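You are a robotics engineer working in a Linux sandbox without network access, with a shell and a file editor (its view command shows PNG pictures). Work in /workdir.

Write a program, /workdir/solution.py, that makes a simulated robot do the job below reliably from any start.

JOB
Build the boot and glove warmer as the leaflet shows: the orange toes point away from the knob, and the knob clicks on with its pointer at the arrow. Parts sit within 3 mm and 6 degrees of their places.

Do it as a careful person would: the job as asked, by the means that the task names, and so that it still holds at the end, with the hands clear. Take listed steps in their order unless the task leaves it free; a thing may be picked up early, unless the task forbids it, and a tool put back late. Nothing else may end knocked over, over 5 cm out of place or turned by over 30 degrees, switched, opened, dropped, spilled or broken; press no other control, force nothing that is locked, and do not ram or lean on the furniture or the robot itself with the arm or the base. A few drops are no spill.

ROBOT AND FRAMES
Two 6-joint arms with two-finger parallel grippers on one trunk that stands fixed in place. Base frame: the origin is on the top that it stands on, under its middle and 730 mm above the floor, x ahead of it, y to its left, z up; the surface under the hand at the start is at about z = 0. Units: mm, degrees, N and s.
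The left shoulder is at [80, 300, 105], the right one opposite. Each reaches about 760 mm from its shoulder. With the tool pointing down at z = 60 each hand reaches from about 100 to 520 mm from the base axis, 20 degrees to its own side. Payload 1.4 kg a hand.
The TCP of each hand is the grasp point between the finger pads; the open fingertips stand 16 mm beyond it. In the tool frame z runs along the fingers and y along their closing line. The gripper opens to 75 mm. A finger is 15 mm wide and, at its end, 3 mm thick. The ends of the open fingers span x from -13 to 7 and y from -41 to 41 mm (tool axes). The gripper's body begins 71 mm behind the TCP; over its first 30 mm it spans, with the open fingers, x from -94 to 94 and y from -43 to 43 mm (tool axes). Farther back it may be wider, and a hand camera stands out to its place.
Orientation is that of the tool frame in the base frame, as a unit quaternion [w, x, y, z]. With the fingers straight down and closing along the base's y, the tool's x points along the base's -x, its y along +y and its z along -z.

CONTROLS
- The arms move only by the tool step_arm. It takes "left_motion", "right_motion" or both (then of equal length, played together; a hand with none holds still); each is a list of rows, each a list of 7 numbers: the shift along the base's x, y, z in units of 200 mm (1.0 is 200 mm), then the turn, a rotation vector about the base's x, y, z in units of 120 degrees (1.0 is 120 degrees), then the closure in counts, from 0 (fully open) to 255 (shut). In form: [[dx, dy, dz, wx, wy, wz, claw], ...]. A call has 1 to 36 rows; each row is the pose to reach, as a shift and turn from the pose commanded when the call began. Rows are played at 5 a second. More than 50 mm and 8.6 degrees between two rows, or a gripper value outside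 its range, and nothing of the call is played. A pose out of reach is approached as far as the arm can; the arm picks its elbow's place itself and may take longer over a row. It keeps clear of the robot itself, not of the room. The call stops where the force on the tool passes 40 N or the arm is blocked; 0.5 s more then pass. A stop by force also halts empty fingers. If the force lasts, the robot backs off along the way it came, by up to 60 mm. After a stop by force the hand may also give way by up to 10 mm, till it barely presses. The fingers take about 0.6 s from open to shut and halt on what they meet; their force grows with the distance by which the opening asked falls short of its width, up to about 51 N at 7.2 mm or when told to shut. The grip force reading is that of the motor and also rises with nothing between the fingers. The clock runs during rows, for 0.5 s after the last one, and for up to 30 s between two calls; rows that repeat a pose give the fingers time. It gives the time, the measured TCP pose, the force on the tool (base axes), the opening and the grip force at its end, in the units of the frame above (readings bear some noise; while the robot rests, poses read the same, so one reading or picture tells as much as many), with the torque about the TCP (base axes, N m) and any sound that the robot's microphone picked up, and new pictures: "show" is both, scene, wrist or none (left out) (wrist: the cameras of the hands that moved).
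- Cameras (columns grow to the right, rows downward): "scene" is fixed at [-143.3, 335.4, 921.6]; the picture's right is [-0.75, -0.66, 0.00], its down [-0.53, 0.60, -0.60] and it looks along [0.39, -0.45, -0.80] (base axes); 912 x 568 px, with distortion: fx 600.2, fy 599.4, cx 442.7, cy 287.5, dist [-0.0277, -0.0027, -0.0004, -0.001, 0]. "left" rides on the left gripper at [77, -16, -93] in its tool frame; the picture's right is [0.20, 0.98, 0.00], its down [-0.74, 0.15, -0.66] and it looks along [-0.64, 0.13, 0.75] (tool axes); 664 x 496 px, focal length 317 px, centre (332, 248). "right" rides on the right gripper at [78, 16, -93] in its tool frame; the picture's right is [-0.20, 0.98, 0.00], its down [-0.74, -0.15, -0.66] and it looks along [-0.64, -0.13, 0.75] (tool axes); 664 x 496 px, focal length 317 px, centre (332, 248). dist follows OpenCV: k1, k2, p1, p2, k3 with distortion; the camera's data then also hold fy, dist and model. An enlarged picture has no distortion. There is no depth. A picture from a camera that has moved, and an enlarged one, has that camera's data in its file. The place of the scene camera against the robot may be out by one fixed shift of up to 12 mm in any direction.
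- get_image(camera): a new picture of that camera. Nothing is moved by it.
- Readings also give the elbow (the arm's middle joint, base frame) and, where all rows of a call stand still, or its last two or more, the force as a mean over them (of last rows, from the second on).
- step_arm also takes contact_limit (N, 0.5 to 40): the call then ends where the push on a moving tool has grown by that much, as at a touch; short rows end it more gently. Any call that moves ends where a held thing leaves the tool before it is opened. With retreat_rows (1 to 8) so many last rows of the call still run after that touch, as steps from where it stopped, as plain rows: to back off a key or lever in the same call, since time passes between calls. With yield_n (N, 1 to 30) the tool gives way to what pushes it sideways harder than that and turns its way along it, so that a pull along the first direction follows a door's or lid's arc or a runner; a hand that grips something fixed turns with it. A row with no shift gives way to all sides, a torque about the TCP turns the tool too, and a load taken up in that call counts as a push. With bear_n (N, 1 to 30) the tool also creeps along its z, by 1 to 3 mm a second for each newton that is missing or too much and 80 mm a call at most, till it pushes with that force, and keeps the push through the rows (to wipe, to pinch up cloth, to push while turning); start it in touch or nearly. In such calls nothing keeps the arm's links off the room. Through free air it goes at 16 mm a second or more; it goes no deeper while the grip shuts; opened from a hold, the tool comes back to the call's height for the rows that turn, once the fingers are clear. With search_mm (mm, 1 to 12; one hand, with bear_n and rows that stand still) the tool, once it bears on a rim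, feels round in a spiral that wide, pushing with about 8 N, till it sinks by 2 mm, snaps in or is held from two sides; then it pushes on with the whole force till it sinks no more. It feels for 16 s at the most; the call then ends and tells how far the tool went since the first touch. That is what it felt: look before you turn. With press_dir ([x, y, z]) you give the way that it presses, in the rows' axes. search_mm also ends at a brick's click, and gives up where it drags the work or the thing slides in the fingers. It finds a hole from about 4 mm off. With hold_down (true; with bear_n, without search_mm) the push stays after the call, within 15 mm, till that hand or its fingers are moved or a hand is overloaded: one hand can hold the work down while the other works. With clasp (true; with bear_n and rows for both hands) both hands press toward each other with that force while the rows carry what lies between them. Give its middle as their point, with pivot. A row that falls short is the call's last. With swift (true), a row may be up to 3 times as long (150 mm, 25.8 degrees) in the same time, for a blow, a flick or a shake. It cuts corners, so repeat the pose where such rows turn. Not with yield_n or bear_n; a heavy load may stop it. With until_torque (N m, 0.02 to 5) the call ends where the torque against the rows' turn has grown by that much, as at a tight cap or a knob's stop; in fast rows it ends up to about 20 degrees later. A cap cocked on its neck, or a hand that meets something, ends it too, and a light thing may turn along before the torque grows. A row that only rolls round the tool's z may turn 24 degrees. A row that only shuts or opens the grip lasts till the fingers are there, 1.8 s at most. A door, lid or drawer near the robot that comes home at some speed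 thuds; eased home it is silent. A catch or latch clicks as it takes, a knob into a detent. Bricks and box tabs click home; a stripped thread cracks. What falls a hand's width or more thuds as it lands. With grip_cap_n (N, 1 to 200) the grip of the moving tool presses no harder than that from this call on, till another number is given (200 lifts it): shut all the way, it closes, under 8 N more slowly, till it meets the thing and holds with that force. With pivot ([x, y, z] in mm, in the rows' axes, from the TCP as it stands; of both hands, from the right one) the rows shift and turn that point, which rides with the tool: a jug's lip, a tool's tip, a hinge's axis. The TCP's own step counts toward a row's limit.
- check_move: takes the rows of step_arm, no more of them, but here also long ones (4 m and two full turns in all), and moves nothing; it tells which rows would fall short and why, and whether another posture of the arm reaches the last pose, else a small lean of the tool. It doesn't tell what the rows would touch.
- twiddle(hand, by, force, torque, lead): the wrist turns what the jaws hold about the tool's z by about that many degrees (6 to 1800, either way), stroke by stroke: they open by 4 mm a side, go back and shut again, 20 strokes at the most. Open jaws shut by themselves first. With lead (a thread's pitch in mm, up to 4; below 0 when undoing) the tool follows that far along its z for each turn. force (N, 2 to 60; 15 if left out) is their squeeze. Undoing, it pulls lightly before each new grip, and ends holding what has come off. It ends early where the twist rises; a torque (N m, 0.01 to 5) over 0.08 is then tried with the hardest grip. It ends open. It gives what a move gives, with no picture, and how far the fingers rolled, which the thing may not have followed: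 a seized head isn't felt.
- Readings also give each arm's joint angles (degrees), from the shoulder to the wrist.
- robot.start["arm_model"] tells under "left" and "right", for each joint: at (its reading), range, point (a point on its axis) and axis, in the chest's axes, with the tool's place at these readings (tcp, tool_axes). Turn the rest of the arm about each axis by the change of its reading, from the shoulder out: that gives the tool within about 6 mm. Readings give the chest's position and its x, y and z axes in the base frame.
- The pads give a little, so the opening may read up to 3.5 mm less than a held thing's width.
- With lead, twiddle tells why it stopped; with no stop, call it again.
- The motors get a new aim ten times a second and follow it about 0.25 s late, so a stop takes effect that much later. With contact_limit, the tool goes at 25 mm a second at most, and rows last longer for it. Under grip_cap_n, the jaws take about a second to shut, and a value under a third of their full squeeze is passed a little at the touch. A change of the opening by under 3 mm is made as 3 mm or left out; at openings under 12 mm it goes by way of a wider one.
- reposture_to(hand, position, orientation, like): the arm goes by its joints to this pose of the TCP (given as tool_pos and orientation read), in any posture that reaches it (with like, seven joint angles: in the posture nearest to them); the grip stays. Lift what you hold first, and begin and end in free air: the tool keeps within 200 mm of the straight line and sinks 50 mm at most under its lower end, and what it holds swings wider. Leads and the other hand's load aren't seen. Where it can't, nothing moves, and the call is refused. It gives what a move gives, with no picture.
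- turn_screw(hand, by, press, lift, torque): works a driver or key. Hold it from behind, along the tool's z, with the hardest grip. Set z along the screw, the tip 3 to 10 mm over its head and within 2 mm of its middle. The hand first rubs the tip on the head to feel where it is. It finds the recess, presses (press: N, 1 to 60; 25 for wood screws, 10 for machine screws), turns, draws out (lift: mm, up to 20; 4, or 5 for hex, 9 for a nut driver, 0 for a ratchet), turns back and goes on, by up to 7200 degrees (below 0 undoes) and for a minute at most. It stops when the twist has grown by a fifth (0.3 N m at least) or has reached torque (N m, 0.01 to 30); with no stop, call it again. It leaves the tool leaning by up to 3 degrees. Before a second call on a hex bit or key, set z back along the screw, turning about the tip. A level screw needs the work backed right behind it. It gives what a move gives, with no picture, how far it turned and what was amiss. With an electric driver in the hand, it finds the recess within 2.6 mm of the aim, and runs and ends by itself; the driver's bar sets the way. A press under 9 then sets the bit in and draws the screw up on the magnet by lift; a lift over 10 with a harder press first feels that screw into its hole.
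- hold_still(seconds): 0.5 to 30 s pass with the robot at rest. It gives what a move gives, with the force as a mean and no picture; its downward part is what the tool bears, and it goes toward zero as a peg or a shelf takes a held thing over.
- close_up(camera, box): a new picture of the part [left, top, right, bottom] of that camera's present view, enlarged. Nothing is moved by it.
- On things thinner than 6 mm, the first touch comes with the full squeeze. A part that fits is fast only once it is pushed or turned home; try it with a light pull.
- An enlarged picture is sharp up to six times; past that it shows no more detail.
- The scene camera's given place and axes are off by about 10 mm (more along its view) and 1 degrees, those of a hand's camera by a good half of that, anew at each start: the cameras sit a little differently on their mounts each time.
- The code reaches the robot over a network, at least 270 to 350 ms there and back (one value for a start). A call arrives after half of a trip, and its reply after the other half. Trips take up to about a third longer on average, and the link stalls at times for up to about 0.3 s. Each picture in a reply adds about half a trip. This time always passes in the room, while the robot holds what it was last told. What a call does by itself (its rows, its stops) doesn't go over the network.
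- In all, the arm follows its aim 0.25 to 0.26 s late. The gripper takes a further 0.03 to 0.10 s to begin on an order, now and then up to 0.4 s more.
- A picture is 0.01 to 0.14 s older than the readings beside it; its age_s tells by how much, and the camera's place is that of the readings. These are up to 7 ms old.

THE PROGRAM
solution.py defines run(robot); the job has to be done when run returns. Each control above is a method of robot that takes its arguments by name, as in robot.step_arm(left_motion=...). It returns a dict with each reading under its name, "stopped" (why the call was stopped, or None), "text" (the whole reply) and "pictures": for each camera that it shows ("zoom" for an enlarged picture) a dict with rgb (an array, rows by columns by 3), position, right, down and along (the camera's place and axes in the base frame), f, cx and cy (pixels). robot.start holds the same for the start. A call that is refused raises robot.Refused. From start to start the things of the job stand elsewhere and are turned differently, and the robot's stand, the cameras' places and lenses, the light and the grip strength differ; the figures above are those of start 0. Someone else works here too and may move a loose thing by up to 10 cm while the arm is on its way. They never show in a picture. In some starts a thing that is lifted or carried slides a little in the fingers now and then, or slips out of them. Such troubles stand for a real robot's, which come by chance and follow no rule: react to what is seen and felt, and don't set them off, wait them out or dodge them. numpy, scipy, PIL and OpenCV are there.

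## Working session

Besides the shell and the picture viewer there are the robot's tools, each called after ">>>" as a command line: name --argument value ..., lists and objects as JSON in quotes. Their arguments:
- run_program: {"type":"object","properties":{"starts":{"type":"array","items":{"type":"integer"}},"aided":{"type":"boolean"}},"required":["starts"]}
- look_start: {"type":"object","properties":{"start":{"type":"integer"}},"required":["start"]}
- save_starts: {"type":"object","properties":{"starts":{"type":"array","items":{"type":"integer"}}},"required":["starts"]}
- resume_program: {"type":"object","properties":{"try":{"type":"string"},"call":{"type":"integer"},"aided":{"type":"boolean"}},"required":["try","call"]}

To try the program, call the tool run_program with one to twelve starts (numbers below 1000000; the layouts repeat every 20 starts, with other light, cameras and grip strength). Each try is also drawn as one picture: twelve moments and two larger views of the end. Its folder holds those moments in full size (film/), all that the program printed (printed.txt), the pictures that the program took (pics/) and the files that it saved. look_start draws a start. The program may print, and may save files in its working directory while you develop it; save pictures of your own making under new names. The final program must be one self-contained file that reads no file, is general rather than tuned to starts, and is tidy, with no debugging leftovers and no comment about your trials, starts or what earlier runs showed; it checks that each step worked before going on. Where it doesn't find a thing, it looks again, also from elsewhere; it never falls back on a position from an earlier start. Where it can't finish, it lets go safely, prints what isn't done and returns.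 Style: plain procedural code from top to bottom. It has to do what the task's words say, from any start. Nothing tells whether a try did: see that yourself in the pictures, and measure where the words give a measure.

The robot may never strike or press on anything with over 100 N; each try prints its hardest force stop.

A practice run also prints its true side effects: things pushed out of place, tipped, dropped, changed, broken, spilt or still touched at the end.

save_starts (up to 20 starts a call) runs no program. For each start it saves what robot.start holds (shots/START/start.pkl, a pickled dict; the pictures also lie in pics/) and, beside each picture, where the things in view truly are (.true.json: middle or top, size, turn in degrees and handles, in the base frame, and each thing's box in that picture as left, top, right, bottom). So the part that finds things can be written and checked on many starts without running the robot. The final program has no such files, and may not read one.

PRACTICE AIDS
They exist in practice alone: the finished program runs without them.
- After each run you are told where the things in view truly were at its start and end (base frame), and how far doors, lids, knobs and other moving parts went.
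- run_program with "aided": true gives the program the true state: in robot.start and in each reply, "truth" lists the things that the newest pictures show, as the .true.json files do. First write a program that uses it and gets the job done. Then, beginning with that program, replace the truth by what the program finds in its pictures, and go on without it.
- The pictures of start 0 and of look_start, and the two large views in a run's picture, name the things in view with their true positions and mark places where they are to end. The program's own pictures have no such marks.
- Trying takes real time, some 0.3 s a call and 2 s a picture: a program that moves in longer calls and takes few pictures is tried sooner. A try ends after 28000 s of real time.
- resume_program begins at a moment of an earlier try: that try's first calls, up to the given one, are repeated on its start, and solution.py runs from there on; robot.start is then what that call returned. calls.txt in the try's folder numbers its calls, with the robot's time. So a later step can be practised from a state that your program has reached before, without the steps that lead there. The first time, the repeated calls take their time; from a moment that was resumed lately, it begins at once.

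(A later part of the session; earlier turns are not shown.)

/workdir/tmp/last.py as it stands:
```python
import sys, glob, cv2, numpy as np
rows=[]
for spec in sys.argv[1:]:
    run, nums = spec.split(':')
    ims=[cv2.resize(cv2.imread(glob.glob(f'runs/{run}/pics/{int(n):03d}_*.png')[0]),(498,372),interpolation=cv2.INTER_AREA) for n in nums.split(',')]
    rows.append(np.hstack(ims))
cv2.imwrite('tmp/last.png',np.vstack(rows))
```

>>> run_program --starts '[614,615,616,619,623,629,640,652]'

```text
start 614: the program ran to its end; ended at 759 s after 392 calls; force stops 0; side effects: none; picture: runs/035_start614/film.png
truly, at the start (base frame, mm): short tube middle [412.0, 118.0, 44.0], turned -83.0 degrees; short tube middle [450.0, 204.0, 44.0], turned -144.0 degrees; short tube middle [191.0, -338.0, 44.0], turned 46.0 degrees; short tube middle [116.0, 44.0, 44.0], turned 36.0 degrees; long tube middle [188.0, 400.0, 59.0], turned -70.0 degrees; boot nozzle middle [449.0, 321.0, 28.0], turned -158.0 degrees; glove nozzle middle [153.0, 488.0, 32.0], turned 72.0 degrees; long tube middle [259.0, -121.0, 59.0], turned 41.0 degrees; boot nozzle middle [273.0, -257.0, 28.0], turned -71.0 degrees; glove nozzle middle [112.0, -90.0, 32.0], turned -99.0 degrees; air filter middle [229.0, 303.0, 36.0], turned 33.0 degrees; filter rest middle [229.0, 303.0, 9.0], turned 33.0 degrees; snow boot box middle [400.0, -495.0, 60.0], turned -88.0 degrees; warmer base middle [255.0, 100.0, 39.0], turned -90.0 degrees; leaflet middle [615.0, 29.0, 133.0], turned -93.0 degrees; boot liner box middle [700.0, -500.0, 80.0], turned -99.0 degrees
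truly, at the end (base frame, mm): short tube middle [297.0, 155.0, 104.0], turned -39.0 degrees; short tube middle [297.0, 45.0, 104.0], turned -66.0 degrees; short tube middle [219.0, 197.0, 104.0], turned 150.0 degrees; short tube middle [219.0, 3.0, 104.0], turned 6.0 degrees; long tube middle [298.0, 155.0, 189.0], turned -175.0 degrees; boot nozzle middle [313.0, 155.0, 258.0], turned -90.0 degrees; glove nozzle middle [219.0, 196.0, 162.0], turned -109.0 degrees; long tube middle [298.0, 45.0, 189.0], turned 55.0 degrees; boot nozzle middle [312.0, 44.0, 258.0], turned -91.0 degrees; glove nozzle middle [220.0, 2.0, 162.0], turned -54.0 degrees; air filter middle [251.0, 100.0, 51.0], turned -90.0 degrees; timer knob middle [209.0, 100.0, 69.0], turned -91.0 degrees; work glove box middle [400.0, 695.0, 40.0], turned -92.0 degrees; snow boot box middle [400.0, -495.0, 60.0], turned -88.0 degrees; filter rest middle [228.0, 304.0, 9.0], turned 32.0 degrees
The warmer is built.

start 615: the program ran to its end; ended at 735 s after 392 calls; force stops 0; side effects: none; picture: runs/035_start615/film.png
truly, at the start (base frame, mm): short tube middle [459.0, 318.0, 44.0], turned 152.0 degrees; short tube middle [390.0, 529.0, 44.0], turned 45.0 degrees; short tube middle [400.0, -233.0, 44.0], turned 110.0 degrees; short tube middle [480.0, 55.0, 44.0], turned 178.0 degrees; long tube middle [425.0, 191.0, 59.0], turned 23.0 degrees; boot nozzle middle [127.0, 528.0, 28.0], turned 67.0 degrees; glove nozzle middle [235.0, 566.0, 32.0], turned 171.0 degrees; long tube middle [191.0, 16.0, 59.0], turned 144.0 degrees; boot nozzle middle [258.0, -214.0, 28.0], turned -118.0 degrees; glove nozzle middle [226.0, -118.0, 32.0], turned 16.0 degrees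; air filter middle [197.0, 391.0, 36.0], turned -20.0 degrees; timer knob middle [372.0, 55.0, 9.0], turned -164.0 degrees; warmer base middle [255.0, 200.0, 39.0], turned -90.0 degrees; snow boot box middle [402.0, -397.0, 60.0], turned -88.0 degrees; filter rest middle [197.0, 391.0, 9.0], turned -20.0 degrees; leaflet middle [630.0, 192.0, 133.0], turned -92.0 degrees
truly, at the end (base frame, mm): short tube middle [297.0, 145.0, 104.0], turned -133.0 degrees; short tube middle [297.0, 255.0, 104.0], turned 2.0 degrees; short tube middle [219.0, 103.0, 104.0], turned 141.0 degrees; short tube middle [219.0, 297.0, 104.0], turned -136.0 degrees; long tube middle [296.0, 255.0, 189.0], turned 88.0 degrees; boot nozzle middle [313.0, 145.0, 258.0], turned -90.0 degrees; glove nozzle middle [220.0, 103.0, 162.0], turned 51.0 degrees; long tube middle [298.0, 145.0, 189.0], turned 130.0 degrees; boot nozzle middle [311.0, 255.0, 258.0], turned -90.0 degrees; glove nozzle middle [220.0, 297.0, 162.0], turned 37.0 degrees; air filter middle [251.0, 200.0, 51.0], turned -90.0 degrees; timer knob middle [209.0, 200.0, 69.0], turned -90.0 degrees; filter rest middle [197.0, 391.0, 9.0], turned -20.0 degrees; work glove box middle [400.0, 795.0, 40.0], turned -92.0 degrees
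The warmer is built.

start 616: the program ran to its end; ended at 766 s after 435 calls; force stops 0; side effects: none; picture: runs/035_start616/film.png
truly, at the start (base frame, mm): short tube middle [105.0, 88.0, 44.0], turned -52.0 degrees; short tube middle [334.0, 224.0, 44.0], turned -65.0 degrees; short tube middle [212.0, -445.0, 44.0], turned -72.0 degrees; short tube middle [460.0, -489.0, 44.0], turned -166.0 degrees; long tube middle [224.0, 124.0, 59.0], turned 81.0 degrees; boot nozzle middle [63.0, -123.0, 28.0], turned 25.0 degrees; glove nozzle middle [389.0, -166.0, 32.0], turned 145.0 degrees; long tube middle [314.0, -404.0, 59.0], turned 133.0 degrees; boot nozzle middle [355.0, -544.0, 28.0], turned 86.0 degrees; glove nozzle middle [395.0, -256.0, 32.0], turned 5.0 degrees; air filter middle [249.0, -26.0, 36.0], turned 9.0 degrees; timer knob middle [179.0, -587.0, 9.0], turned 21.0 degrees; work glove box middle [400.0, 395.0, 40.0], turned -92.0 degrees; snow boot box middle [400.0, -795.0, 60.0], turned -88.0 degrees; flower pot middle [680.0, 420.0, 60.0], turned -90.0 degrees; filter rest middle [249.0, -26.0, 9.0], turned 9.0 degrees
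truly, at the end (base frame, mm): short tube middle [297.0, -145.0, 104.0], turned -111.0 degrees; short tube middle [219.0, -297.0, 104.0], turned 175.0 degrees; short tube middle [297.0, -255.0, 104.0], turned 3.0 degrees; short tube middle [219.0, -103.0, 104.0], turned -60.0 degrees; long tube middle [297.0, -145.0, 189.0], turned 37.0 degrees; boot nozzle middle [312.0, -145.0, 258.0], turned -90.0 degrees; glove nozzle middle [219.0, -103.0, 162.0], turned 174.0 degrees; long tube middle [297.0, -254.0, 189.0], turned 149.0 degrees; boot nozzle middle [312.0, -254.0, 258.0], turned -90.0 degrees; glove nozzle middle [219.0, -297.0, 162.0], turned 7.0 degrees; air filter middle [251.0, -200.0, 51.0], turned 90.0 degrees; timer knob middle [209.0, -200.0, 69.0], turned -89.0 degrees; snow boot box middle [400.0, -795.0, 60.0], turned -88.0 degrees
short tube: the left arm was held up on its way
The warmer is built.

start 619: the program ran to its end; ended at 802 s after 424 calls; force stops 0; side effects: none; picture: runs/035_start619/film.png
truly, at the start (base frame, mm): short tube middle [404.0, 286.0, 44.0], turned -89.0 degrees; short tube middle [125.0, 105.0, 44.0], turned 65.0 degrees; short tube middle [195.0, -365.0, 44.0], turned 56.0 degrees; short tube middle [163.0, -206.0, 44.0], turned -45.0 degrees; long tube middle [397.0, 147.0, 59.0], turned 102.0 degrees; boot nozzle middle [0.0, 152.0, 28.0], turned -127.0 degrees; glove nozzle middle [453.0, 377.0, 32.0], turned 148.0 degrees; long tube middle [415.0, 77.0, 59.0], turned -97.0 degrees; boot nozzle middle [433.0, -262.0, 28.0], turned 11.0 degrees; glove nozzle middle [393.0, 2.0, 32.0], turned -160.0 degrees; air filter middle [226.0, 212.0, 36.0], turned 4.0 degrees; timer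 knob middle [307.0, -296.0, 9.0], turned 99.0 degrees; filter rest middle [226.0, 212.0, 9.0], turned 4.0 degrees; snow boot box middle [400.0, -595.0, 60.0], turned -88.0 degrees; work glove box middle [400.0, 595.0, 40.0], turned -92.0 degrees; leaflet middle [612.0, -39.0, 133.0], turned -82.0 degrees
truly, at the end (base frame, mm): short tube middle [219.0, 97.0, 104.0], turned -149.0 degrees; short tube middle [297.0, 55.0, 104.0], turned 169.0 degrees; short tube middle [219.0, -97.0, 104.0], turned 176.0 degrees; short tube middle [297.0, -55.0, 104.0], turned -1.0 degrees; long tube middle [298.0, 55.0, 189.0], turned 117.0 degrees; boot nozzle middle [313.0, 54.0, 258.0], turned -91.0 degrees; glove nozzle middle [219.0, -97.0, 162.0], turned 72.0 degrees; long tube middle [297.0, -56.0, 189.0], turned -142.0 degrees; boot nozzle middle [312.0, -56.0, 258.0], turned -90.0 degrees; glove nozzle middle [219.0, 97.0, 162.0], turned 155.0 degrees; air filter middle [251.0, 0.0, 51.0], turned -90.0 degrees; timer knob middle [209.0, 0.0, 69.0], turned -90.0 degrees; snow boot box middle [400.0, -595.0, 60.0], turned -88.0 degrees; work glove box middle [400.0, 595.0, 40.0], turned -92.0 degrees
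The warmer is built.

start 623: the program ran to its end; ended at 739 s after 408 calls; force stops 0; side effects: none; picture: runs/035_start623/film.png
truly, at the start (base frame, mm): short tube middle [350.0, -448.0, 44.0], turned -160.0 degrees; short tube middle [342.0, -280.0, 44.0], turned -111.0 degrees; short tube middle [340.0, -535.0, 44.0], turned 26.0 degrees; short tube middle [119.0, -566.0, 44.0], turned 6.0 degrees; long tube middle [367.0, -127.0, 59.0], turned -10.0 degrees; boot nozzle middle [35.0, -106.0, 28.0], turned -148.0 degrees; glove nozzle middle [93.0, -22.0, 32.0], turned 91.0 degrees; long tube middle [191.0, -708.0, 59.0], turned -167.0 degrees; boot nozzle middle [103.0, -759.0, 28.0], turned -2.0 degrees; glove nozzle middle [242.0, -554.0, 32.0], turned -132.0 degrees; air filter middle [275.0, -151.0, 36.0], turned -1.0 degrees; timer knob middle [281.0, -669.0, 9.0], turned 72.0 degrees; work glove box middle [350.0, 245.0, 40.0], turned -92.0 degrees; leaflet middle [545.0, -276.0, 133.0], turned -91.0 degrees; warmer base middle [205.0, -350.0, 39.0], turned -90.0 degrees; filter rest middle [275.0, -151.0, 9.0], turned -1.0 degrees
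truly, at the end (base frame, mm): short tube middle [169.0, -253.0, 104.0], turned -85.0 degrees; short tube middle [247.0, -295.0, 104.0], turned -111.0 degrees; short tube middle [169.0, -447.0, 104.0], turned 26.0 degrees; short tube middle [247.0, -405.0, 104.0], turned 51.0 degrees; long tube middle [248.0, -405.0, 189.0], turned -69.0 degrees; boot nozzle middle [263.0, -405.0, 258.0], turned -89.0 degrees; glove nozzle middle [170.0, -254.0, 162.0], turned -178.0 degrees; long tube middle [247.0, -295.0, 189.0], turned -91.0 degrees; boot nozzle middle [261.0, -295.0, 258.0], turned -89.0 degrees; glove nozzle middle [169.0, -446.0, 162.0], turned -72.0 degrees; air filter middle [201.0, -350.0, 51.0], turned -91.0 degrees; timer knob middle [159.0, -350.0, 69.0], turned -90.0 degrees; warmer base middle [205.0, -350.0, 39.0], turned -90.0 degrees
The warmer is built.

start 629: the program ran to its end; ended at 832 s after 444 calls; force stops 0; side effects: none; picture: runs/035_start629/film.png
truly, at the start (base frame, mm): short tube middle [294.0, 239.0, 44.0], turned -127.0 degrees; short tube middle [319.0, 350.0, 44.0], turned 145.0 degrees; short tube middle [152.0, -318.0, 44.0], turned 53.0 degrees; short tube middle [95.0, -80.0, 44.0], turned -131.0 degrees; long tube middle [428.0, -36.0, 59.0], turned -179.0 degrees; boot nozzle middle [10.0, 180.0, 28.0], turned 68.0 degrees; glove nozzle middle [396.0, 84.0, 32.0], turned -164.0 degrees; long tube middle [142.0, -445.0, 59.0], turned 135.0 degrees; boot nozzle middle [260.0, -474.0, 28.0], turned 82.0 degrees; glove nozzle middle [354.0, -526.0, 32.0], turned 106.0 degrees; air filter middle [229.0, 89.0, 36.0], turned -35.0 degrees; timer knob middle [369.0, -432.0, 9.0], turned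 42.0 degrees; work glove box middle [400.0, 495.0, 40.0], turned -92.0 degrees; warmer base middle [255.0, -100.0, 39.0], turned -90.0 degrees; filter rest middle [229.0, 89.0, 9.0], turned -35.0 degrees; leaflet middle [578.0, 25.0, 133.0], turned -88.0 degrees
truly, at the end (base frame, mm): short tube middle [219.0, -3.0, 104.0], turned -171.0 degrees; short tube middle [220.0, -197.0, 104.0], turned 10.0 degrees; short tube middle [297.0, -45.0, 104.0], turned -127.0 degrees; short tube middle [298.0, -155.0, 104.0], turned -176.0 degrees; long tube middle [298.0, -45.0, 189.0], turned -120.0 degrees; boot nozzle middle [313.0, -155.0, 258.0], turned -89.0 degrees; glove nozzle middle [220.0, -3.0, 162.0], turned 166.0 degrees; long tube middle [298.0, -155.0, 189.0], turned 165.0 degrees; boot nozzle middle [312.0, -45.0, 258.0], turned -90.0 degrees; glove nozzle middle [220.0, -197.0, 162.0], turned -134.0 degrees; air filter middle [251.0, -100.0, 51.0], turned -90.0 degrees; timer knob middle [209.0, -100.0, 69.0], turned -88.0 degrees; snow boot box middle [400.0, -695.0, 60.0], turned -88.0 degrees
The warmer is built.

start 640: the program ran to its end; ended at 773 s after 400 calls; force stops 0; side effects: none; picture: runs/035_start640/film.png
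truly, at the start (base frame, mm): short tube middle [159.0, 9.0, 44.0], turned 46.0 degrees; short tube middle [425.0, -105.0, 44.0], turned -100.0 degrees; short tube middle [232.0, -528.0, 44.0], turned -67.0 degrees; short tube middle [267.0, -423.0, 44.0], turned -81.0 degrees; long tube middle [149.0, 214.0, 59.0], turned -169.0 degrees; boot nozzle middle [40.0, 112.0, 28.0], turned -9.0 degrees; glove nozzle middle [228.0, 117.0, 32.0], turned -14.0 degrees; long tube middle [472.0, -568.0, 59.0], turned 45.0 degrees; boot nozzle middle [146.0, -458.0, 28.0], turned -113.0 degrees; glove nozzle middle [415.0, -452.0, 32.0], turned -16.0 degrees; air filter middle [312.0, 27.0, 36.0], turned 5.0 degrees; timer knob middle [385.0, -527.0, 9.0], turned -1.0 degrees; work glove box middle [400.0, 395.0, 40.0], turned -92.0 degrees; snow boot box middle [400.0, -795.0, 60.0], turned -88.0 degrees; filter rest middle [312.0, 27.0, 9.0], turned 5.0 degrees; flower pot middle [680.0, 420.0, 60.0], turned -90.0 degrees
truly, at the end (base frame, mm): short tube middle [219.0, -103.0, 104.0], turned 31.0 degrees; short tube middle [219.0, -297.0, 104.0], turned -112.0 degrees; short tube middle [297.0, -255.0, 104.0], turned -6.0 degrees; short tube middle [297.0, -145.0, 104.0], turned -20.0 degrees; long tube middle [297.0, -254.0, 189.0], turned 162.0 degrees; boot nozzle middle [311.0, -144.0, 258.0], turned -90.0 degrees; glove nozzle middle [219.0, -297.0, 162.0], turned -104.0 degrees; long tube middle [296.0, -144.0, 189.0], turned 108.0 degrees; boot nozzle middle [312.0, -253.0, 258.0], turned -90.0 degrees; glove nozzle middle [220.0, -103.0, 162.0], turned 44.0 degrees; air filter middle [251.0, -199.0, 51.0], turned 90.0 degrees; timer knob middle [209.0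, -200.0, 69.0], turned -89.0 degrees
The warmer is built.

start 652: the program ran to its end; ended at 802 s after 431 calls; force stops 0; side effects: none; picture: runs/035_start652/film.png
truly, at the start (base frame, mm): short tube middle [261.0, 126.0, 44.0], turned 31.0 degrees; short tube middle [156.0, 64.0, 44.0], turned -172.0 degrees; short tube middle [385.0, -581.0, 44.0], turned -166.0 degrees; short tube middle [287.0, -526.0, 44.0], turned 110.0 degrees; long tube middle [276.0, 5.0, 59.0], turned -142.0 degrees; boot nozzle middle [393.0, -110.0, 28.0], turned 77.0 degrees; glove nozzle middle [53.0, 151.0, 32.0], turned 88.0 degrees; long tube middle [433.0, -281.0, 59.0], turned -13.0 degrees; boot nozzle middle [51.0, -461.0, 28.0], turned 72.0 degrees; glove nozzle middle [172.0, -459.0, 32.0], turned -48.0 degrees; air filter middle [99.0, -75.0, 36.0], turned 5.0 degrees; timer knob middle [136.0, -375.0, 9.0], turned 156.0 degrees; work glove box middle [400.0, 395.0, 40.0], turned -92.0 degrees; leaflet middle [590.0, -329.0, 133.0], turned -85.0 degrees; warmer base middle [255.0, -200.0, 39.0], turned -90.0 degrees; flower pot middle [680.0, 420.0, 60.0], turned -90.0 degrees
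truly, at the end (base frame, mm): short tube middle [297.0, -145.0, 104.0], turned 1.0 degrees; short tube middle [219.0, -103.0, 104.0], turned 173.0 degrees; short tube middle [219.0, -297.0, 104.0], turned -106.0 degrees; short tube middle [297.0, -255.0, 104.0], turned 170.0 degrees; long tube middle [297.0, -145.0, 189.0], turned -142.0 degrees; boot nozzle middle [313.0, -254.0, 258.0], turned -90.0 degrees; glove nozzle middle [219.0, -297.0, 162.0], turned 13.0 degrees; long tube middle [298.0, -254.0, 189.0], turned -44.0 degrees; boot nozzle middle [313.0, -146.0, 258.0], turned -90.0 degrees; glove nozzle middle [219.0, -103.0, 162.0], turned 87.0 degrees; air filter middle [251.0, -201.0, 51.0], turned 90.0 degrees; timer knob middle [209.0, -200.0, 69.0], turned -90.0 degrees; snow boot box middle [400.0, -795.0, 60.0], turned -88.0 degrees
The warmer is built.
```

```bash
cd /workdir; grep -n "raise Trouble\|raise Failure\|except " solution.py; sed -n 195,328p src/e_motion.py
```

```text
856:        raise Failure('the table is not to be seen')
1281:    raise Trouble(f'the {hand} arm was held up on its way')
1340:    raise Trouble(f'the {hand} arm has no clear way')
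1363:    except job.robot.Refused as refusal:
1364:        raise Trouble(f'a move of the {hand} arm was refused: {refusal}') from refusal
1369:        raise Trouble(f'the {kind} slipped out of the fingers')
1409:        raise Trouble(f'a pose is out of the {hand} arm\'s reach')
1500:    raise Failure('not found: ' + ', '.join(kind for kind in NEEDED if missing(job, kind) > 0))
1679:    raise Trouble(f'no hand can take a {kind}')
1697:        raise Trouble(f'there is no place to put the {held.kind}')
1914:    raise Trouble(f'the {kind} is not on its seat')
1980:        except Trouble as trouble:
1985:    raise Failure(f'a {kind} could not be fitted')
2004:    except Trouble:
2020:        except Trouble as trouble:
2030:    except (Failure, Trouble, np.linalg.LinAlgError) as reason:
        job.hints.append(held_pose(job)[:3, 3])
        kind, job.held = job.held.kind, None
        raise Trouble(f'the {kind} slipped out of the fingers')
    return reply


def stay(job, hand, rows, **options):
    return play_rows(job, hand, np.array([tool_pose(hand, job.q[hand])] * rows), **options)


def follow(job, hand, route):
    """Move evenly in the joints from each set of readings to the next."""
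    job.play[hand] = np.zeros(6)
    for goal in route:
        fine = tool_pose(hand, np.linspace(job.q[hand], goal, 41))
        distance, angle = gap(fine[1:], fine[:-1])
        steps = int(40 * max(distance.max() / 40, angle.max() / 7.5)) + 1
        poses = tool_pose(hand, np.linspace(job.q[hand], goal, steps + 1)[1:])
        for chunk in np.array_split(poses, 1 + (steps - 1) // 22):
            if play_rows(job, hand, chunk)['stopped'] or gap(tool_pose(hand, job.q[hand]), chunk[-1])[0] > 25:
                refuse(job, hand, goal)


def travel(job, hand, goal):
    """Go to these joint readings by a clear way, with the other arm parked."""
    for arm, q in ((OTHER[hand], PARKED), (hand, goal)):
        if abs(job.q[arm] - q).max() > (8 if arm != hand else 0.3):
            follow(job, arm, find_route(job, arm, q)[1:])


def hand_pose(job, hand):
    return true_tool(job.state, hand, job.q[hand] + job.play[hand])


def held_pose(job):
    return hand_pose(job, job.held.hand) @ job.held.pose


def slide(job, hand, T, step=20, **options):
    """Move the tool in a straight line to the true pose T, by so many mm a row."""
    q = joints_for(job.state, hand, T) - job.play[hand]
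    if joint_room(q) < -1.5:
        raise Trouble(f'a pose is out of the {hand} arm\'s reach')
    now = tool_pose(hand, job.q[hand])
    twist = to_twist(inverse(now) @ tool_pose(hand, q))
    steps = min(36, 1 + int(max(np.linalg.norm(twist[:3]) / step, np.linalg.norm(twist[3:]) / 5)))
    return play_rows(job, hand, now @ from_twist(np.linspace(0, 1, steps + 1)[1:, None] * twist), **options)


def reach(job, hand, T, within, step, point=(0, 0, 0)):
    """Slide the tool to the pose T and correct it until this point of it is so near its place."""
    for _ in range(5):
        slide(job, hand, T, step)
        now = hand_pose(job, hand)
        miss = np.linalg.norm((apply(now, point) - apply(T, point)) * (1, 1, 0.4))
        if miss < within and gap(now, T)[1] < 0.5 + within:
            return
        if np.linalg.norm(job.reply[hand + '_ft_force']) > 13:
            break
    if gap(now, T)[0] > 5:
        refuse(job, hand, joints_for(job.state, hand, T))


def take_view(job, hand):
    return make_view(stay(job, hand, 1, show='wrist')['pictures'][hand], job.reply, hand)


def look(job, hand):
    """Take a picture with this hand and study it."""
    view = take_view(job, hand)
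    if holds_part(job, hand):
        measure_held(job, view)
    view.seen = study(job, view)
    job.play[hand] = view.q - job.q[hand]
    return view


def look_at(job, spot):
    """Look steeply down at a point from close by, with the hand that can do so best."""
    count, options = 1500, []
    turns = rot_z(job.random.uniform(0, 360, count)) @ rot_x(job.random.uniform(-30, 30, count)) @ rot_y(
        job.random.uniform(-10, 50, count)) @ TOOL_DOWN
    sights = np.c_[job.random.uniform((-0.65, -0.45), (0.65, -0.3), (count, 2)), np.ones(count)]
    for hand in SIDE:
        targets = apply(true_mount(job.state, hand), sights * job.random.uniform(200, 270, (count, 1)))
        tools = shift(*(spot - np.einsum('nij,nj->ni', turns[:, :3, :3], targets)).T) @ turns
        rays = apply(tools, MOUNT[hand][:3, 3]) - spot
        slant = np.degrees(np.arccos(rays[:, 2] / np.linalg.norm(rays, axis=1)))
        costs = stop_costs(job, hand, tools[None], moving_balls(job, hand), surroundings(job, hand, parked=True), 6)
        costs += 0.1 * slant + 0.2 * np.maximum(175 - tools[:, 2, 3], 0)
        if holds_part(job, hand):
            costs += np.where(abs(sights[:, 0]) > 0.5, 3 + 0.2 * np.maximum(215 - tools[:, 2, 3], 0), np.inf)
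        options.append((costs.min() + job.glare[hand] + job.random.uniform(0, 3), hand, tools[costs.argmin()]))
    cost, hand, tool = min(options, key=lambda option: option[0])
    if cost == np.inf:
        return None
    if not holds_part(job, hand):
        job.opening[hand], job.gripping[hand] = 75, False
    travel(job, hand, joints_for(job.state, hand, tool))
    return look(job, hand)


def likeliest_spot(job):
    """Where to search next: near where a thing was last known, else where no table was seen amid bare table."""
    x, y = MAP_POINTS[..., 0], MAP_POINTS[..., 1]
    promise = 0.2 + 60 * ~job.bare * cv2.blur(job.bare.astype(float), (41, 41)) ** 2
    for hint in job.hints:
        distance = np.hypot(x - hint[0], y - hint[1])
        promise += 100 * np.exp(-distance / 60) + 4 * (distance < 300)
    promise *= (x > -80) & (x < 560) & (abs(y) < 820) & ~footprints(table_bodies(job) + [(STAND, np.eye(4))], 6)
    best = cv2.GaussianBlur(promise * np.where(foreign_map(job), 0.02, 1) * 0.05 ** job.searched, (0, 0), 6).argmax()
    job.searched += np.hypot(x - x.flat[best], y - y.flat[best]) < 40
    return np.array([x.flat[best], y.flat[best], 25])


def find_all(job):
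    """Look round until every thing is surely placed."""
    for _ in range(40):
        if not any(missing(job, kind) > 0 for kind in NEEDED):
            job.hints, job.searched[:] = [], 0
            job.base = next(thing for thing in job.things if thing.kind == 'base')
            return
        doubtful = next((thing for thing in job.things if thing.unsure and thing.eye is not None), None)
        if doubtful is None:
            view = look_at(job, likeliest_spot(job))
            job.searched += view.covered if view else 0
            continue
        look_at(job, middle_of(job, doubtful))
        if doubtful.unsure and doubtful is job.base:
            job.hints.append(middle_of(job, doubtful))
            doubtful.eye = None
        elif doubtful.unsure and doubtful in job.things:
            forget(job, doubtful)
    raise Failure('not found: ' + ', '.join(kind for kind in NEEDED if missing(job, kind) > 0))
```

>>> run_program --starts '[40,69,83,123,57,2029]'

```text
start 40: the program ran to its end; ended at 729 s after 398 calls; force stops 0; side effects: none; picture: runs/036_start40/film.png
truly, at the start (base frame, mm): short tube middle [159.0, 9.0, 44.0], turned 46.0 degrees; short tube middle [425.0, -105.0, 44.0], turned -100.0 degrees; short tube middle [232.0, -528.0, 44.0], turned -67.0 degrees; short tube middle [267.0, -423.0, 44.0], turned -81.0 degrees; long tube middle [149.0, 214.0, 59.0], turned -169.0 degrees; boot nozzle middle [40.0, 112.0, 28.0], turned -9.0 degrees; glove nozzle middle [228.0, 117.0, 32.0], turned -14.0 degrees; long tube middle [472.0, -568.0, 59.0], turned 45.0 degrees; boot nozzle middle [146.0, -458.0, 28.0], turned -113.0 degrees; glove nozzle middle [415.0, -452.0, 32.0], turned -16.0 degrees; air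 filter middle [312.0, 27.0, 36.0], turned 5.0 degrees; timer knob middle [385.0, -527.0, 9.0], turned -1.0 degrees; work glove box middle [400.0, 395.0, 40.0], turned -92.0 degrees; snow boot box middle [400.0, -795.0, 60.0], turned -88.0 degrees; filter rest middle [312.0, 27.0, 9.0], turned 5.0 degrees; flower pot middle [680.0, 420.0, 60.0], turned -90.0 degrees
truly, at the end (base frame, mm): short tube middle [220.0, -103.0, 104.0], turned 31.0 degrees; short tube middle [219.0, -298.0, 104.0], turned -108.0 degrees; short tube middle [298.0, -255.0, 104.0], turned -5.0 degrees; short tube middle [297.0, -145.0, 104.0], turned -17.0 degrees; long tube middle [298.0, -254.0, 189.0], turned 158.0 degrees; boot nozzle middle [313.0, -145.0, 258.0], turned -90.0 degrees; glove nozzle middle [220.0, -298.0, 162.0], turned -103.0 degrees; long tube middle [298.0, -145.0, 189.0], turned 105.0 degrees; boot nozzle middle [313.0, -255.0, 258.0], turned -90.0 degrees; glove nozzle middle [220.0, -103.0, 162.0], turned 45.0 degrees; air filter middle [251.0, -199.0, 51.0], turned 90.0 degrees; timer knob middle [209.0, -200.0, 69.0], turned -88.0 degrees
The warmer is built.

start 69: the program ran to its end; ended at 905 s after 472 calls; force stops 0; side effects: none; picture: runs/036_start69/film.png
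truly, at the start (base frame, mm): short tube middle [294.0, 239.0, 44.0], turned -127.0 degrees; short tube middle [319.0, 350.0, 44.0], turned 145.0 degrees; short tube middle [152.0, -318.0, 44.0], turned 53.0 degrees; short tube middle [95.0, -80.0, 44.0], turned -131.0 degrees; long tube middle [428.0, -36.0, 59.0], turned -179.0 degrees; boot nozzle middle [10.0, 180.0, 28.0], turned 68.0 degrees; glove nozzle middle [396.0, 84.0, 32.0], turned -164.0 degrees; long tube middle [142.0, -445.0, 59.0], turned 135.0 degrees; boot nozzle middle [260.0, -474.0, 28.0], turned 82.0 degrees; glove nozzle middle [354.0, -526.0, 32.0], turned 106.0 degrees; air filter middle [229.0, 89.0, 36.0], turned -35.0 degrees; timer knob middle [369.0, -432.0, 9.0], turned 42.0 degrees; work glove box middle [400.0, 495.0, 40.0], turned -92.0 degrees; warmer base middle [255.0, -100.0, 39.0], turned -90.0 degrees; filter rest middle [229.0, 89.0, 9.0], turned -35.0 degrees; leaflet middle [578.0, 25.0, 133.0], turned -88.0 degrees
truly, at the end (base frame, mm): short tube middle [219.0, -3.0, 104.0], turned -172.0 degrees; short tube middle [219.0, -197.0, 104.0], turned 15.0 degrees; short tube middle [297.0, -45.0, 104.0], turned -128.0 degrees; short tube middle [297.0, -155.0, 104.0], turned -175.0 degrees; long tube middle [298.0, -156.0, 189.0], turned -143.0 degrees; boot nozzle middle [313.0, -156.0, 258.0], turned -90.0 degrees; glove nozzle middle [219.0, -4.0, 162.0], turned 165.0 degrees; long tube middle [296.0, -44.0, 189.0], turned -180.0 degrees; boot nozzle middle [311.0, -44.0, 258.0], turned -90.0 degrees; glove nozzle middle [219.0, -197.0, 162.0], turned -134.0 degrees; air filter middle [251.0, -101.0, 51.0], turned -90.0 degrees; timer knob middle [209.0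, -100.0, 69.0], turned -90.0 degrees; snow boot box middle [400.0, -695.0, 60.0], turned -88.0 degrees
The warmer is built.

start 83: the program ran to its end; ended at 767 s after 422 calls; force stops 0; side effects: none; picture: runs/036_start83/film.png
truly, at the start (base frame, mm): short tube middle [350.0, -448.0, 44.0], turned -160.0 degrees; short tube middle [342.0, -280.0, 44.0], turned -111.0 degrees; short tube middle [340.0, -535.0, 44.0], turned 26.0 degrees; short tube middle [119.0, -566.0, 44.0], turned 6.0 degrees; long tube middle [367.0, -127.0, 59.0], turned -10.0 degrees; boot nozzle middle [35.0, -106.0, 28.0], turned -148.0 degrees; glove nozzle middle [93.0, -22.0, 32.0], turned 91.0 degrees; long tube middle [191.0, -708.0, 59.0], turned -167.0 degrees; boot nozzle middle [103.0, -759.0, 28.0], turned -2.0 degrees; glove nozzle middle [242.0, -554.0, 32.0], turned -132.0 degrees; air filter middle [275.0, -151.0, 36.0], turned -1.0 degrees; timer knob middle [281.0, -669.0, 9.0], turned 72.0 degrees; work glove box middle [350.0, 245.0, 40.0], turned -92.0 degrees; leaflet middle [545.0, -276.0, 133.0], turned -91.0 degrees; warmer base middle [205.0, -350.0, 39.0], turned -90.0 degrees; filter rest middle [275.0, -151.0, 9.0], turned -1.0 degrees
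truly, at the end (base frame, mm): short tube middle [169.0, -253.0, 104.0], turned -100.0 degrees; short tube middle [247.0, -295.0, 104.0], turned -111.0 degrees; short tube middle [169.0, -447.0, 104.0], turned 25.0 degrees; short tube middle [247.0, -405.0, 104.0], turned 51.0 degrees; long tube middle [247.0, -405.0, 189.0], turned -71.0 degrees; boot nozzle middle [262.0, -405.0, 258.0], turned -90.0 degrees; glove nozzle middle [169.0, -254.0, 162.0], turned -177.0 degrees; long tube middle [248.0, -296.0, 189.0], turned -92.0 degrees; boot nozzle middle [262.0, -296.0, 258.0], turned -89.0 degrees; glove nozzle middle [169.0, -446.0, 162.0], turned -72.0 degrees; timer knob middle [159.0, -350.0, 69.0], turned -90.0 degrees; warmer base middle [205.0, -350.0, 39.0], turned -90.0 degrees
glove nozzle: the left arm was held up on its way
glove nozzle: a pose is out of the left arm's reach
The warmer is built.

start 123: the program ran to its end; ended at 761 s after 405 calls; force stops 0; side effects: none; picture: runs/036_start123/film.png
truly, at the start (base frame, mm): short tube middle [350.0, -448.0, 44.0], turned -160.0 degrees; short tube middle [342.0, -280.0, 44.0], turned -111.0 degrees; short tube middle [340.0, -535.0, 44.0], turned 26.0 degrees; short tube middle [119.0, -566.0, 44.0], turned 6.0 degrees; long tube middle [367.0, -127.0, 59.0], turned -10.0 degrees; boot nozzle middle [35.0, -106.0, 28.0], turned -148.0 degrees; glove nozzle middle [93.0, -22.0, 32.0], turned 91.0 degrees; long tube middle [191.0, -708.0, 59.0], turned -167.0 degrees; boot nozzle middle [103.0, -759.0, 28.0], turned -2.0 degrees; glove nozzle middle [242.0, -554.0, 32.0], turned -132.0 degrees; air filter middle [275.0, -151.0, 36.0], turned -1.0 degrees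; timer knob middle [281.0, -669.0, 9.0], turned 72.0 degrees; work glove box middle [350.0, 245.0, 40.0], turned -92.0 degrees; leaflet middle [545.0, -276.0, 133.0], turned -91.0 degrees; warmer base middle [205.0, -350.0, 39.0], turned -90.0 degrees; filter rest middle [275.0, -151.0, 9.0], turned -1.0 degrees
truly, at the end (base frame, mm): short tube middle [169.0, -253.0, 104.0], turned -85.0 degrees; short tube middle [247.0, -295.0, 104.0], turned -126.0 degrees; short tube middle [170.0, -447.0, 104.0], turned 26.0 degrees; short tube middle [247.0, -405.0, 104.0], turned 51.0 degrees; long tube middle [248.0, -405.0, 189.0], turned -70.0 degrees; boot nozzle middle [263.0, -404.0, 258.0], turned -89.0 degrees; glove nozzle middle [169.0, -254.0, 162.0], turned -177.0 degrees; long tube middle [248.0, -294.0, 189.0], turned -91.0 degrees; boot nozzle middle [263.0, -294.0, 258.0], turned -90.0 degrees; glove nozzle middle [170.0, -447.0, 162.0], turned -72.0 degrees; air filter middle [201.0, -350.0, 52.0], turned -90.0 degrees; timer knob middle [159.0, -350.0, 69.0], turned -90.0 degrees; warmer base middle [205.0, -350.0, 39.0], turned -90.0 degrees
The warmer is built.

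start 57: the program ran to its end; ended at 754 s after 427 calls; force stops 0; side effects: none; picture: runs/036_start57/film.png
truly, at the start (base frame, mm): short tube middle [453.0, 258.0, 44.0], turned 21.0 degrees; short tube middle [148.0, 471.0, 44.0], turned 129.0 degrees; short tube middle [407.0, -57.0, 44.0], turned -45.0 degrees; short tube middle [188.0, -205.0, 44.0], turned -146.0 degrees; long tube middle [406.0, 84.0, 59.0], turned -121.0 degrees; boot nozzle middle [321.0, 318.0, 28.0], turned -43.0 degrees; glove nozzle middle [414.0, 376.0, 32.0], turned -95.0 degrees; long tube middle [193.0, -115.0, 59.0], turned 160.0 degrees; boot nozzle middle [86.0, 110.0, 28.0], turned 105.0 degrees; glove nozzle middle [358.0, -301.0, 32.0], turned -120.0 degrees; air filter middle [206.0, 294.0, 36.0], turned 14.0 degrees; timer knob middle [82.0, -57.0, 9.0], turned -174.0 degrees; snow boot box middle [400.0, -495.0, 60.0], turned -88.0 degrees; filter rest middle [206.0, 294.0, 9.0], turned 14.0 degrees; warmer base middle [255.0, 100.0, 39.0], turned -90.0 degrees; leaflet middle [594.0, -13.0, 133.0], turned -95.0 degrees
truly, at the end (base frame, mm): short tube middle [219.0, 4.0, 104.0], turned -83.0 degrees; short tube middle [297.0, 154.0, 104.0], turned 24.0 degrees; short tube middle [297.0, 45.0, 104.0], turned -75.0 degrees; short tube middle [220.0, 197.0, 104.0], turned -102.0 degrees; long tube middle [297.0, 154.0, 189.0], turned -75.0 degrees; boot nozzle middle [312.0, 154.0, 258.0], turned -90.0 degrees; glove nozzle middle [220.0, 197.0, 162.0], turned 175.0 degrees; long tube middle [297.0, 45.0, 189.0], turned -170.0 degrees; boot nozzle middle [312.0, 45.0, 258.0], turned -90.0 degrees; glove nozzle middle [219.0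, 4.0, 162.0], turned -60.0 degrees; air filter middle [251.0, 100.0, 51.0], turned -90.0 degrees; timer knob middle [209.0, 100.0, 69.0], turned -90.0 degrees; work glove box middle [400.0, 695.0, 40.0], turned -92.0 degrees; snow boot box middle [400.0, -495.0, 60.0], turned -88.0 degrees
The warmer is built.

start 2029: the program ran to its end; ended at 900 s after 456 calls; force stops 0; side effects: none; picture: runs/036_start2029/film.png
truly, at the start (base frame, mm): short tube middle [294.0, 239.0, 44.0], turned -127.0 degrees; short tube middle [319.0, 350.0, 44.0], turned 145.0 degrees; short tube middle [152.0, -318.0, 44.0], turned 53.0 degrees; short tube middle [95.0, -80.0, 44.0], turned -131.0 degrees; long tube middle [428.0, -36.0, 59.0], turned -179.0 degrees; boot nozzle middle [10.0, 180.0, 28.0], turned 68.0 degrees; glove nozzle middle [396.0, 84.0, 32.0], turned -164.0 degrees; long tube middle [142.0, -445.0, 59.0], turned 135.0 degrees; boot nozzle middle [260.0, -474.0, 28.0], turned 82.0 degrees; glove nozzle middle [354.0, -526.0, 32.0], turned 106.0 degrees; air filter middle [229.0, 89.0, 36.0], turned -35.0 degrees; timer knob middle [369.0, -432.0, 9.0], turned 42.0 degrees; work glove box middle [400.0, 495.0, 40.0], turned -92.0 degrees; warmer base middle [255.0, -100.0, 39.0], turned -90.0 degrees; filter rest middle [229.0, 89.0, 9.0], turned -35.0 degrees; leaflet middle [578.0, 25.0, 133.0], turned -88.0 degrees
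truly, at the end (base frame, mm): short tube middle [219.0, -3.0, 104.0], turned -172.0 degrees; short tube middle [219.0, -197.0, 104.0], turned 14.0 degrees; short tube middle [297.0, -45.0, 104.0], turned -128.0 degrees; short tube middle [297.0, -155.0, 104.0], turned -177.0 degrees; long tube middle [297.0, -156.0, 189.0], turned -148.0 degrees; boot nozzle middle [313.0, -156.0, 258.0], turned -90.0 degrees; glove nozzle middle [219.0, -4.0, 162.0], turned 165.0 degrees; long tube middle [297.0, -45.0, 189.0], turned -180.0 degrees; boot nozzle middle [312.0, -45.0, 258.0], turned -90.0 degrees; glove nozzle middle [220.0, -197.0, 162.0], turned -134.0 degrees; air filter middle [251.0, -100.0, 52.0], turned -90.0 degrees; timer knob middle [209.0, -100.0, 69.0], turned -90.0 degrees; snow boot box middle [400.0, -695.0, 60.0], turned -88.0 degrees
filter: the right arm was held up on its way
The warmer is built.
```

```bash
cd /workdir; grep -l "slipped" runs/*/printed.txt | while read f; do echo $f: $(grep -c slipped $f) "|" $(grep -E "built|Not fitted|Stopped" $f | cut -c1-100); done; python3 tmp/last.py 036_start83:$(ls runs/036_start83/pics | grep png | sed -n '24p;31p;33p' | cut -c1-3 | paste -sd,)
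```

```text
runs/010_start40/printed.txt: 1 |
runs/019_start69/printed.txt: 1 | The warmer is built.
runs/020_start83/printed.txt: 1 | Stopped: not found: boot nozzle Not fitted: 1 x boot nozzle
runs/027_start123/printed.txt: 1 | The warmer is built.
```

View /workdir/tmp/last.png

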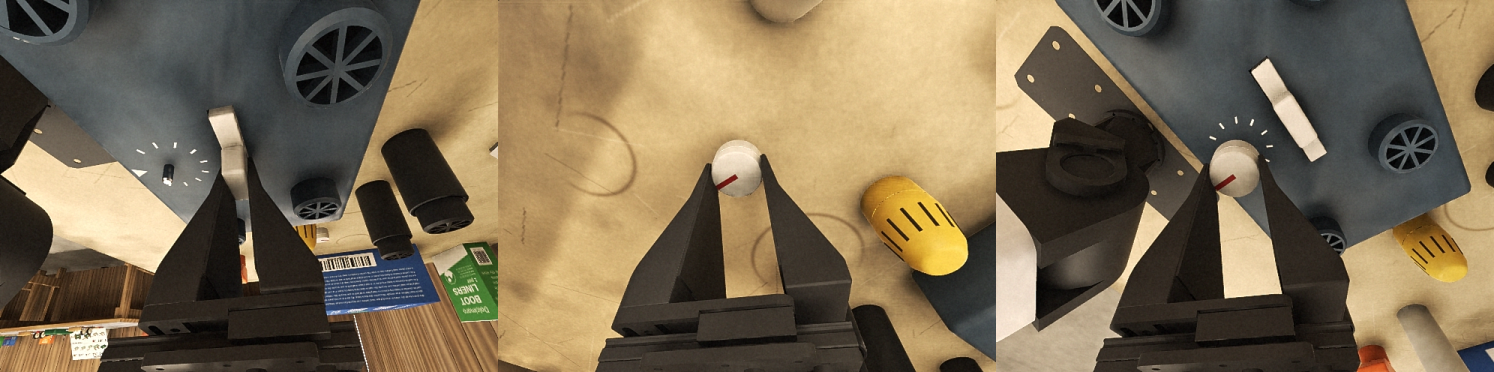

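>>> run_program --starts '[701,702,705,706,708]'

```text
start 701: the program ran to its end; ended at 733 s after 380 calls; force stops 0; side effects: none; picture: runs/037_start701/film.png
truly, at the start (base frame, mm): short tube middle [390.0, 13.0, 44.0], turned 14.0 degrees; short tube middle [419.0, -163.0, 44.0], turned -103.0 degrees; short tube middle [459.0, -415.0, 44.0], turned 51.0 degrees; short tube middle [361.0, -311.0, 44.0], turned 15.0 degrees; long tube middle [282.0, 190.0, 59.0], turned -126.0 degrees; boot nozzle middle [451.0, 161.0, 28.0], turned -128.0 degrees; glove nozzle middle [130.0, 47.0, 32.0], turned 7.0 degrees; long tube middle [195.0, -308.0, 59.0], turned 138.0 degrees; boot nozzle middle [328.0, -470.0, 28.0], turned -29.0 degrees; glove nozzle middle [81.0, -77.0, 32.0], turned -53.0 degrees; air filter middle [254.0, 78.0, 36.0], turned 3.0 degrees; timer knob middle [266.0, -325.0, 9.0], turned 132.0 degrees; work glove box middle [400.0, 495.0, 40.0], turned -92.0 degrees; warmer base middle [255.0, -100.0, 39.0], turned -90.0 degrees; filter rest middle [254.0, 78.0, 9.0], turned 3.0 degrees; leaflet middle [617.0, -109.0, 133.0], turned -89.0 degrees
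truly, at the end (base frame, mm): short tube middle [219.0, -197.0, 104.0], turned -1.0 degrees; short tube middle [297.0, -45.0, 104.0], turned -148.0 degrees; short tube middle [219.0, -4.0, 104.0], turned 127.0 degrees; short tube middle [297.0, -155.0, 104.0], turned 45.0 degrees; long tube middle [297.0, -45.0, 189.0], turned -141.0 degrees; boot nozzle middle [312.0, -45.0, 258.0], turned -90.0 degrees; glove nozzle middle [219.0, -4.0, 162.0], turned -19.0 degrees; long tube middle [297.0, -155.0, 189.0], turned -162.0 degrees; boot nozzle middle [313.0, -155.0, 258.0], turned -90.0 degrees; glove nozzle middle [220.0, -197.0, 162.0], turned -160.0 degrees; air filter middle [252.0, -101.0, 51.0], turned -90.0 degrees; timer knob middle [209.0, -100.0, 69.0], turned -90.0 degrees; snow boot box middle [400.0, -695.0, 60.0], turned -88.0 degrees
The warmer is built.

start 702: the program ran to its end; ended at 801 s after 440 calls; force stops 0; side effects: none; picture: runs/037_start702/film.png
truly, at the start (base frame, mm): short tube middle [404.0, 294.0, 44.0], turned 81.0 degrees; short tube middle [217.0, 679.0, 44.0], turned -66.0 degrees; short tube middle [411.0, -25.0, 44.0], turned -18.0 degrees; short tube middle [149.0, 16.0, 44.0], turned 116.0 degrees; long tube middle [403.0, 390.0, 59.0], turned 35.0 degrees; boot nozzle middle [245.0, 513.0, 28.0], turned 69.0 degrees; glove nozzle middle [137.0, 764.0, 32.0], turned 75.0 degrees; long tube middle [294.0, 54.0, 59.0], turned 125.0 degrees; boot nozzle middle [313.0, -113.0, 28.0], turned 89.0 degrees; glove nozzle middle [399.0, 142.0, 32.0], turned 47.0 degrees; air filter middle [82.0, 436.0, 36.0], turned 11.0 degrees; timer knob middle [175.0, 99.0, 9.0], turned 175.0 degrees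; warmer base middle [255.0, 300.0, 39.0], turned -90.0 degrees; leaflet middle [587.0, 265.0, 133.0], turned -81.0 degrees; snow boot box middle [401.0, -295.0, 60.0], turned -88.0 degrees; filter rest middle [82.0, 436.0, 9.0], turned 11.0 degrees
truly, at the end (base frame, mm): short tube middle [220.0, 397.0, 104.0], turned -129.0 degrees; short tube middle [297.0, 245.0, 104.0], turned -156.0 degrees; short tube middle [219.0, 203.0, 104.0], turned 12.0 degrees; short tube middle [297.0, 355.0, 104.0], turned -153.0 degrees; long tube middle [298.0, 354.0, 189.0], turned 80.0 degrees; boot nozzle middle [312.0, 245.0, 258.0], turned -91.0 degrees; glove nozzle middle [220.0, 397.0, 162.0], turned 89.0 degrees; long tube middle [297.0, 245.0, 189.0], turned 155.0 degrees; boot nozzle middle [312.0, 354.0, 258.0], turned -90.0 degrees; glove nozzle middle [219.0, 204.0, 162.0], turned 48.0 degrees; air filter middle [251.0, 301.0, 51.0], turned -90.0 degrees; timer knob middle [209.0, 300.0, 69.0], turned -92.0 degrees
The warmer is built.

start 705: the program ran to its end; ended at 732 s after 409 calls; force stops 0; side effects: none; picture: runs/037_start705/film.png
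truly, at the start (base frame, mm): short tube middle [407.0, 83.0, 44.0], turned -93.0 degrees; short tube middle [351.0, 227.0, 44.0], turned 176.0 degrees; short tube middle [219.0, -291.0, 44.0], turned -70.0 degrees; short tube middle [441.0, 3.0, 44.0], turned -91.0 degrees; long tube middle [317.0, 429.0, 59.0], turned 143.0 degrees; boot nozzle middle [441.0, 169.0, 28.0], turned -100.0 degrees; glove nozzle middle [22.0, 171.0, 32.0], turned -99.0 degrees; long tube middle [374.0, -198.0, 59.0], turned 141.0 degrees; boot nozzle middle [46.0, -124.0, 28.0], turned -8.0 degrees; glove nozzle middle [190.0, -403.0, 32.0], turned 143.0 degrees; air filter middle [151.0, 179.0, 36.0], turned 13.0 degrees; timer knob middle [346.0, -290.0, 9.0], turned -166.0 degrees; filter rest middle [151.0, 179.0, 9.0], turned 13.0 degrees; snow boot box middle [400.0, -595.0, 60.0], turned -88.0 degrees; work glove box middle [400.0, 595.0, 40.0], turned -92.0 degrees; warmer base middle [255.0, 0.0, 39.0], turned -90.0 degrees
truly, at the end (base frame, mm): short tube middle [296.0, 55.0, 104.0], turned -78.0 degrees; short tube middle [220.0, 97.0, 104.0], turned 147.0 degrees; short tube middle [219.0, -96.0, 104.0], turned 5.0 degrees; short tube middle [297.0, -55.0, 104.0], turned -60.0 degrees; long tube middle [296.0, 55.0, 189.0], turned 39.0 degrees; boot nozzle middle [311.0, 55.0, 258.0], turned -89.0 degrees; glove nozzle middle [220.0, 97.0, 162.0], turned -99.0 degrees; long tube middle [297.0, -54.0, 189.0], turned 172.0 degrees; boot nozzle middle [312.0, -54.0, 258.0], turned -89.0 degrees; glove nozzle middle [219.0, -96.0, 162.0], turned -53.0 degrees; air filter middle [251.0, -1.0, 52.0], turned -90.0 degrees; timer knob middle [209.0, 0.0, 69.0], turned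 -90.0 degrees; work glove box middle [400.0, 595.0, 40.0], turned -92.0 degrees; snow boot box middle [400.0, -595.0, 60.0], turned -88.0 degrees
The warmer is built.

start 706: the program ran to its end; ended at 728 s after 404 calls; force stops 0; side effects: none; picture: runs/037_start706/film.png
truly, at the start (base frame, mm): short tube middle [164.0, 109.0, 44.0], turned 65.0 degrees; short tube middle [84.0, -146.0, 44.0], turned 125.0 degrees; short tube middle [295.0, -575.0, 44.0], turned 130.0 degrees; short tube middle [392.0, -262.0, 44.0], turned 161.0 degrees; long tube middle [407.0, -133.0, 59.0], turned 36.0 degrees; boot nozzle middle [313.0, 11.0, 28.0], turned 80.0 degrees; glove nozzle middle [418.0, 115.0, 32.0], turned -80.0 degrees; long tube middle [396.0, -331.0, 59.0], turned 160.0 degrees; boot nozzle middle [319.0, -439.0, 28.0], turned -10.0 degrees; glove nozzle middle [155.0, -414.0, 32.0], turned -156.0 degrees; timer knob middle [250.0, -415.0, 9.0], turned -114.0 degrees; work glove box middle [400.0, 395.0, 40.0], turned -92.0 degrees; warmer base middle [255.0, -200.0, 39.0], turned -90.0 degrees; leaflet middle [629.0, -214.0, 133.0], turned -80.0 degrees; flower pot middle [680.0, 420.0, 60.0], turned -90.0 degrees
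truly, at the end (base frame, mm): short tube middle [297.0, -255.0, 104.0], turned 5.0 degrees; short tube middle [297.0, -144.0, 104.0], turned 96.0 degrees; short tube middle [219.0, -103.0, 104.0], turned -154.0 degrees; short tube middle [220.0, -297.0, 104.0], turned 131.0 degrees; long tube middle [296.0, -255.0, 189.0], turned -38.0 degrees; boot nozzle middle [312.0, -255.0, 258.0], turned -90.0 degrees; glove nozzle middle [219.0, -104.0, 162.0], turned -125.0 degrees; long tube middle [297.0, -144.0, 189.0], turned 176.0 degrees; boot nozzle middle [312.0, -144.0, 258.0], turned -91.0 degrees; glove nozzle middle [219.0, -297.0, 162.0], turned -167.0 degrees; air filter middle [251.0, -199.0, 51.0], turned 90.0 degrees; snow boot box middle [400.0, -795.0, 60.0], turned -88.0 degrees
The warmer is built.

start 708: the program ran to its end; ended at 810 s after 437 calls; force stops 0; side effects: none; picture: runs/037_start708/film.png
truly, at the start (base frame, mm): short tube middle [300.0, 98.0, 44.0], turned -155.0 degrees; short tube middle [414.0, 119.0, 44.0], turned 69.0 degrees; short tube middle [430.0, -365.0, 44.0], turned 92.0 degrees; short tube middle [448.0, -254.0, 44.0], turned 54.0 degrees; long tube middle [265.0, 198.0, 59.0], turned -31.0 degrees; boot nozzle middle [84.0, -113.0, 28.0], turned -177.0 degrees; glove nozzle middle [161.0, 43.0, 32.0], turned -108.0 degrees; long tube middle [302.0, -479.0, 59.0], turned -146.0 degrees; boot nozzle middle [214.0, -374.0, 28.0], turned 87.0 degrees; glove nozzle middle [459.0, -483.0, 32.0], turned 137.0 degrees; air filter middle [259.0, -15.0, 36.0], turned 9.0 degrees; work glove box middle [400.0, 395.0, 40.0], turned -92.0 degrees; flower pot middle [680.0, 420.0, 60.0],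 turned -90.0 degrees; snow boot box middle [400.0, -795.0, 60.0], turned -88.0 degrees; filter rest middle [259.0, -15.0, 9.0], turned 9.0 degrees; warmer base middle [255.0, -200.0, 39.0], turned -90.0 degrees
truly, at the end (base frame, mm): short tube middle [219.0, -103.0, 104.0], turned 175.0 degrees; short tube middle [219.0, -297.0, 104.0], turned -6.0 degrees; short tube middle [297.0, -144.0, 104.0], turned 122.0 degrees; short tube middle [297.0, -255.0, 104.0], turned 68.0 degrees; long tube middle [297.0, -256.0, 189.0], turned -76.0 degrees; boot nozzle middle [312.0, -256.0, 258.0], turned -90.0 degrees; glove nozzle middle [220.0, -297.0, 162.0], turned 163.0 degrees; long tube middle [297.0, -145.0, 189.0], turned -86.0 degrees; boot nozzle middle [312.0, -145.0, 258.0], turned -91.0 degrees; glove nozzle middle [220.0, -103.0, 162.0], turned -147.0 degrees; air filter middle [251.0, -200.0, 51.0], turned -90.0 degrees; timer knob middle [209.0, -200.0, 69.0], turned -90.0 degrees; snow boot box middle [400.0, -795.0, 60.0], turned -88.0 degrees
The warmer is built.
```

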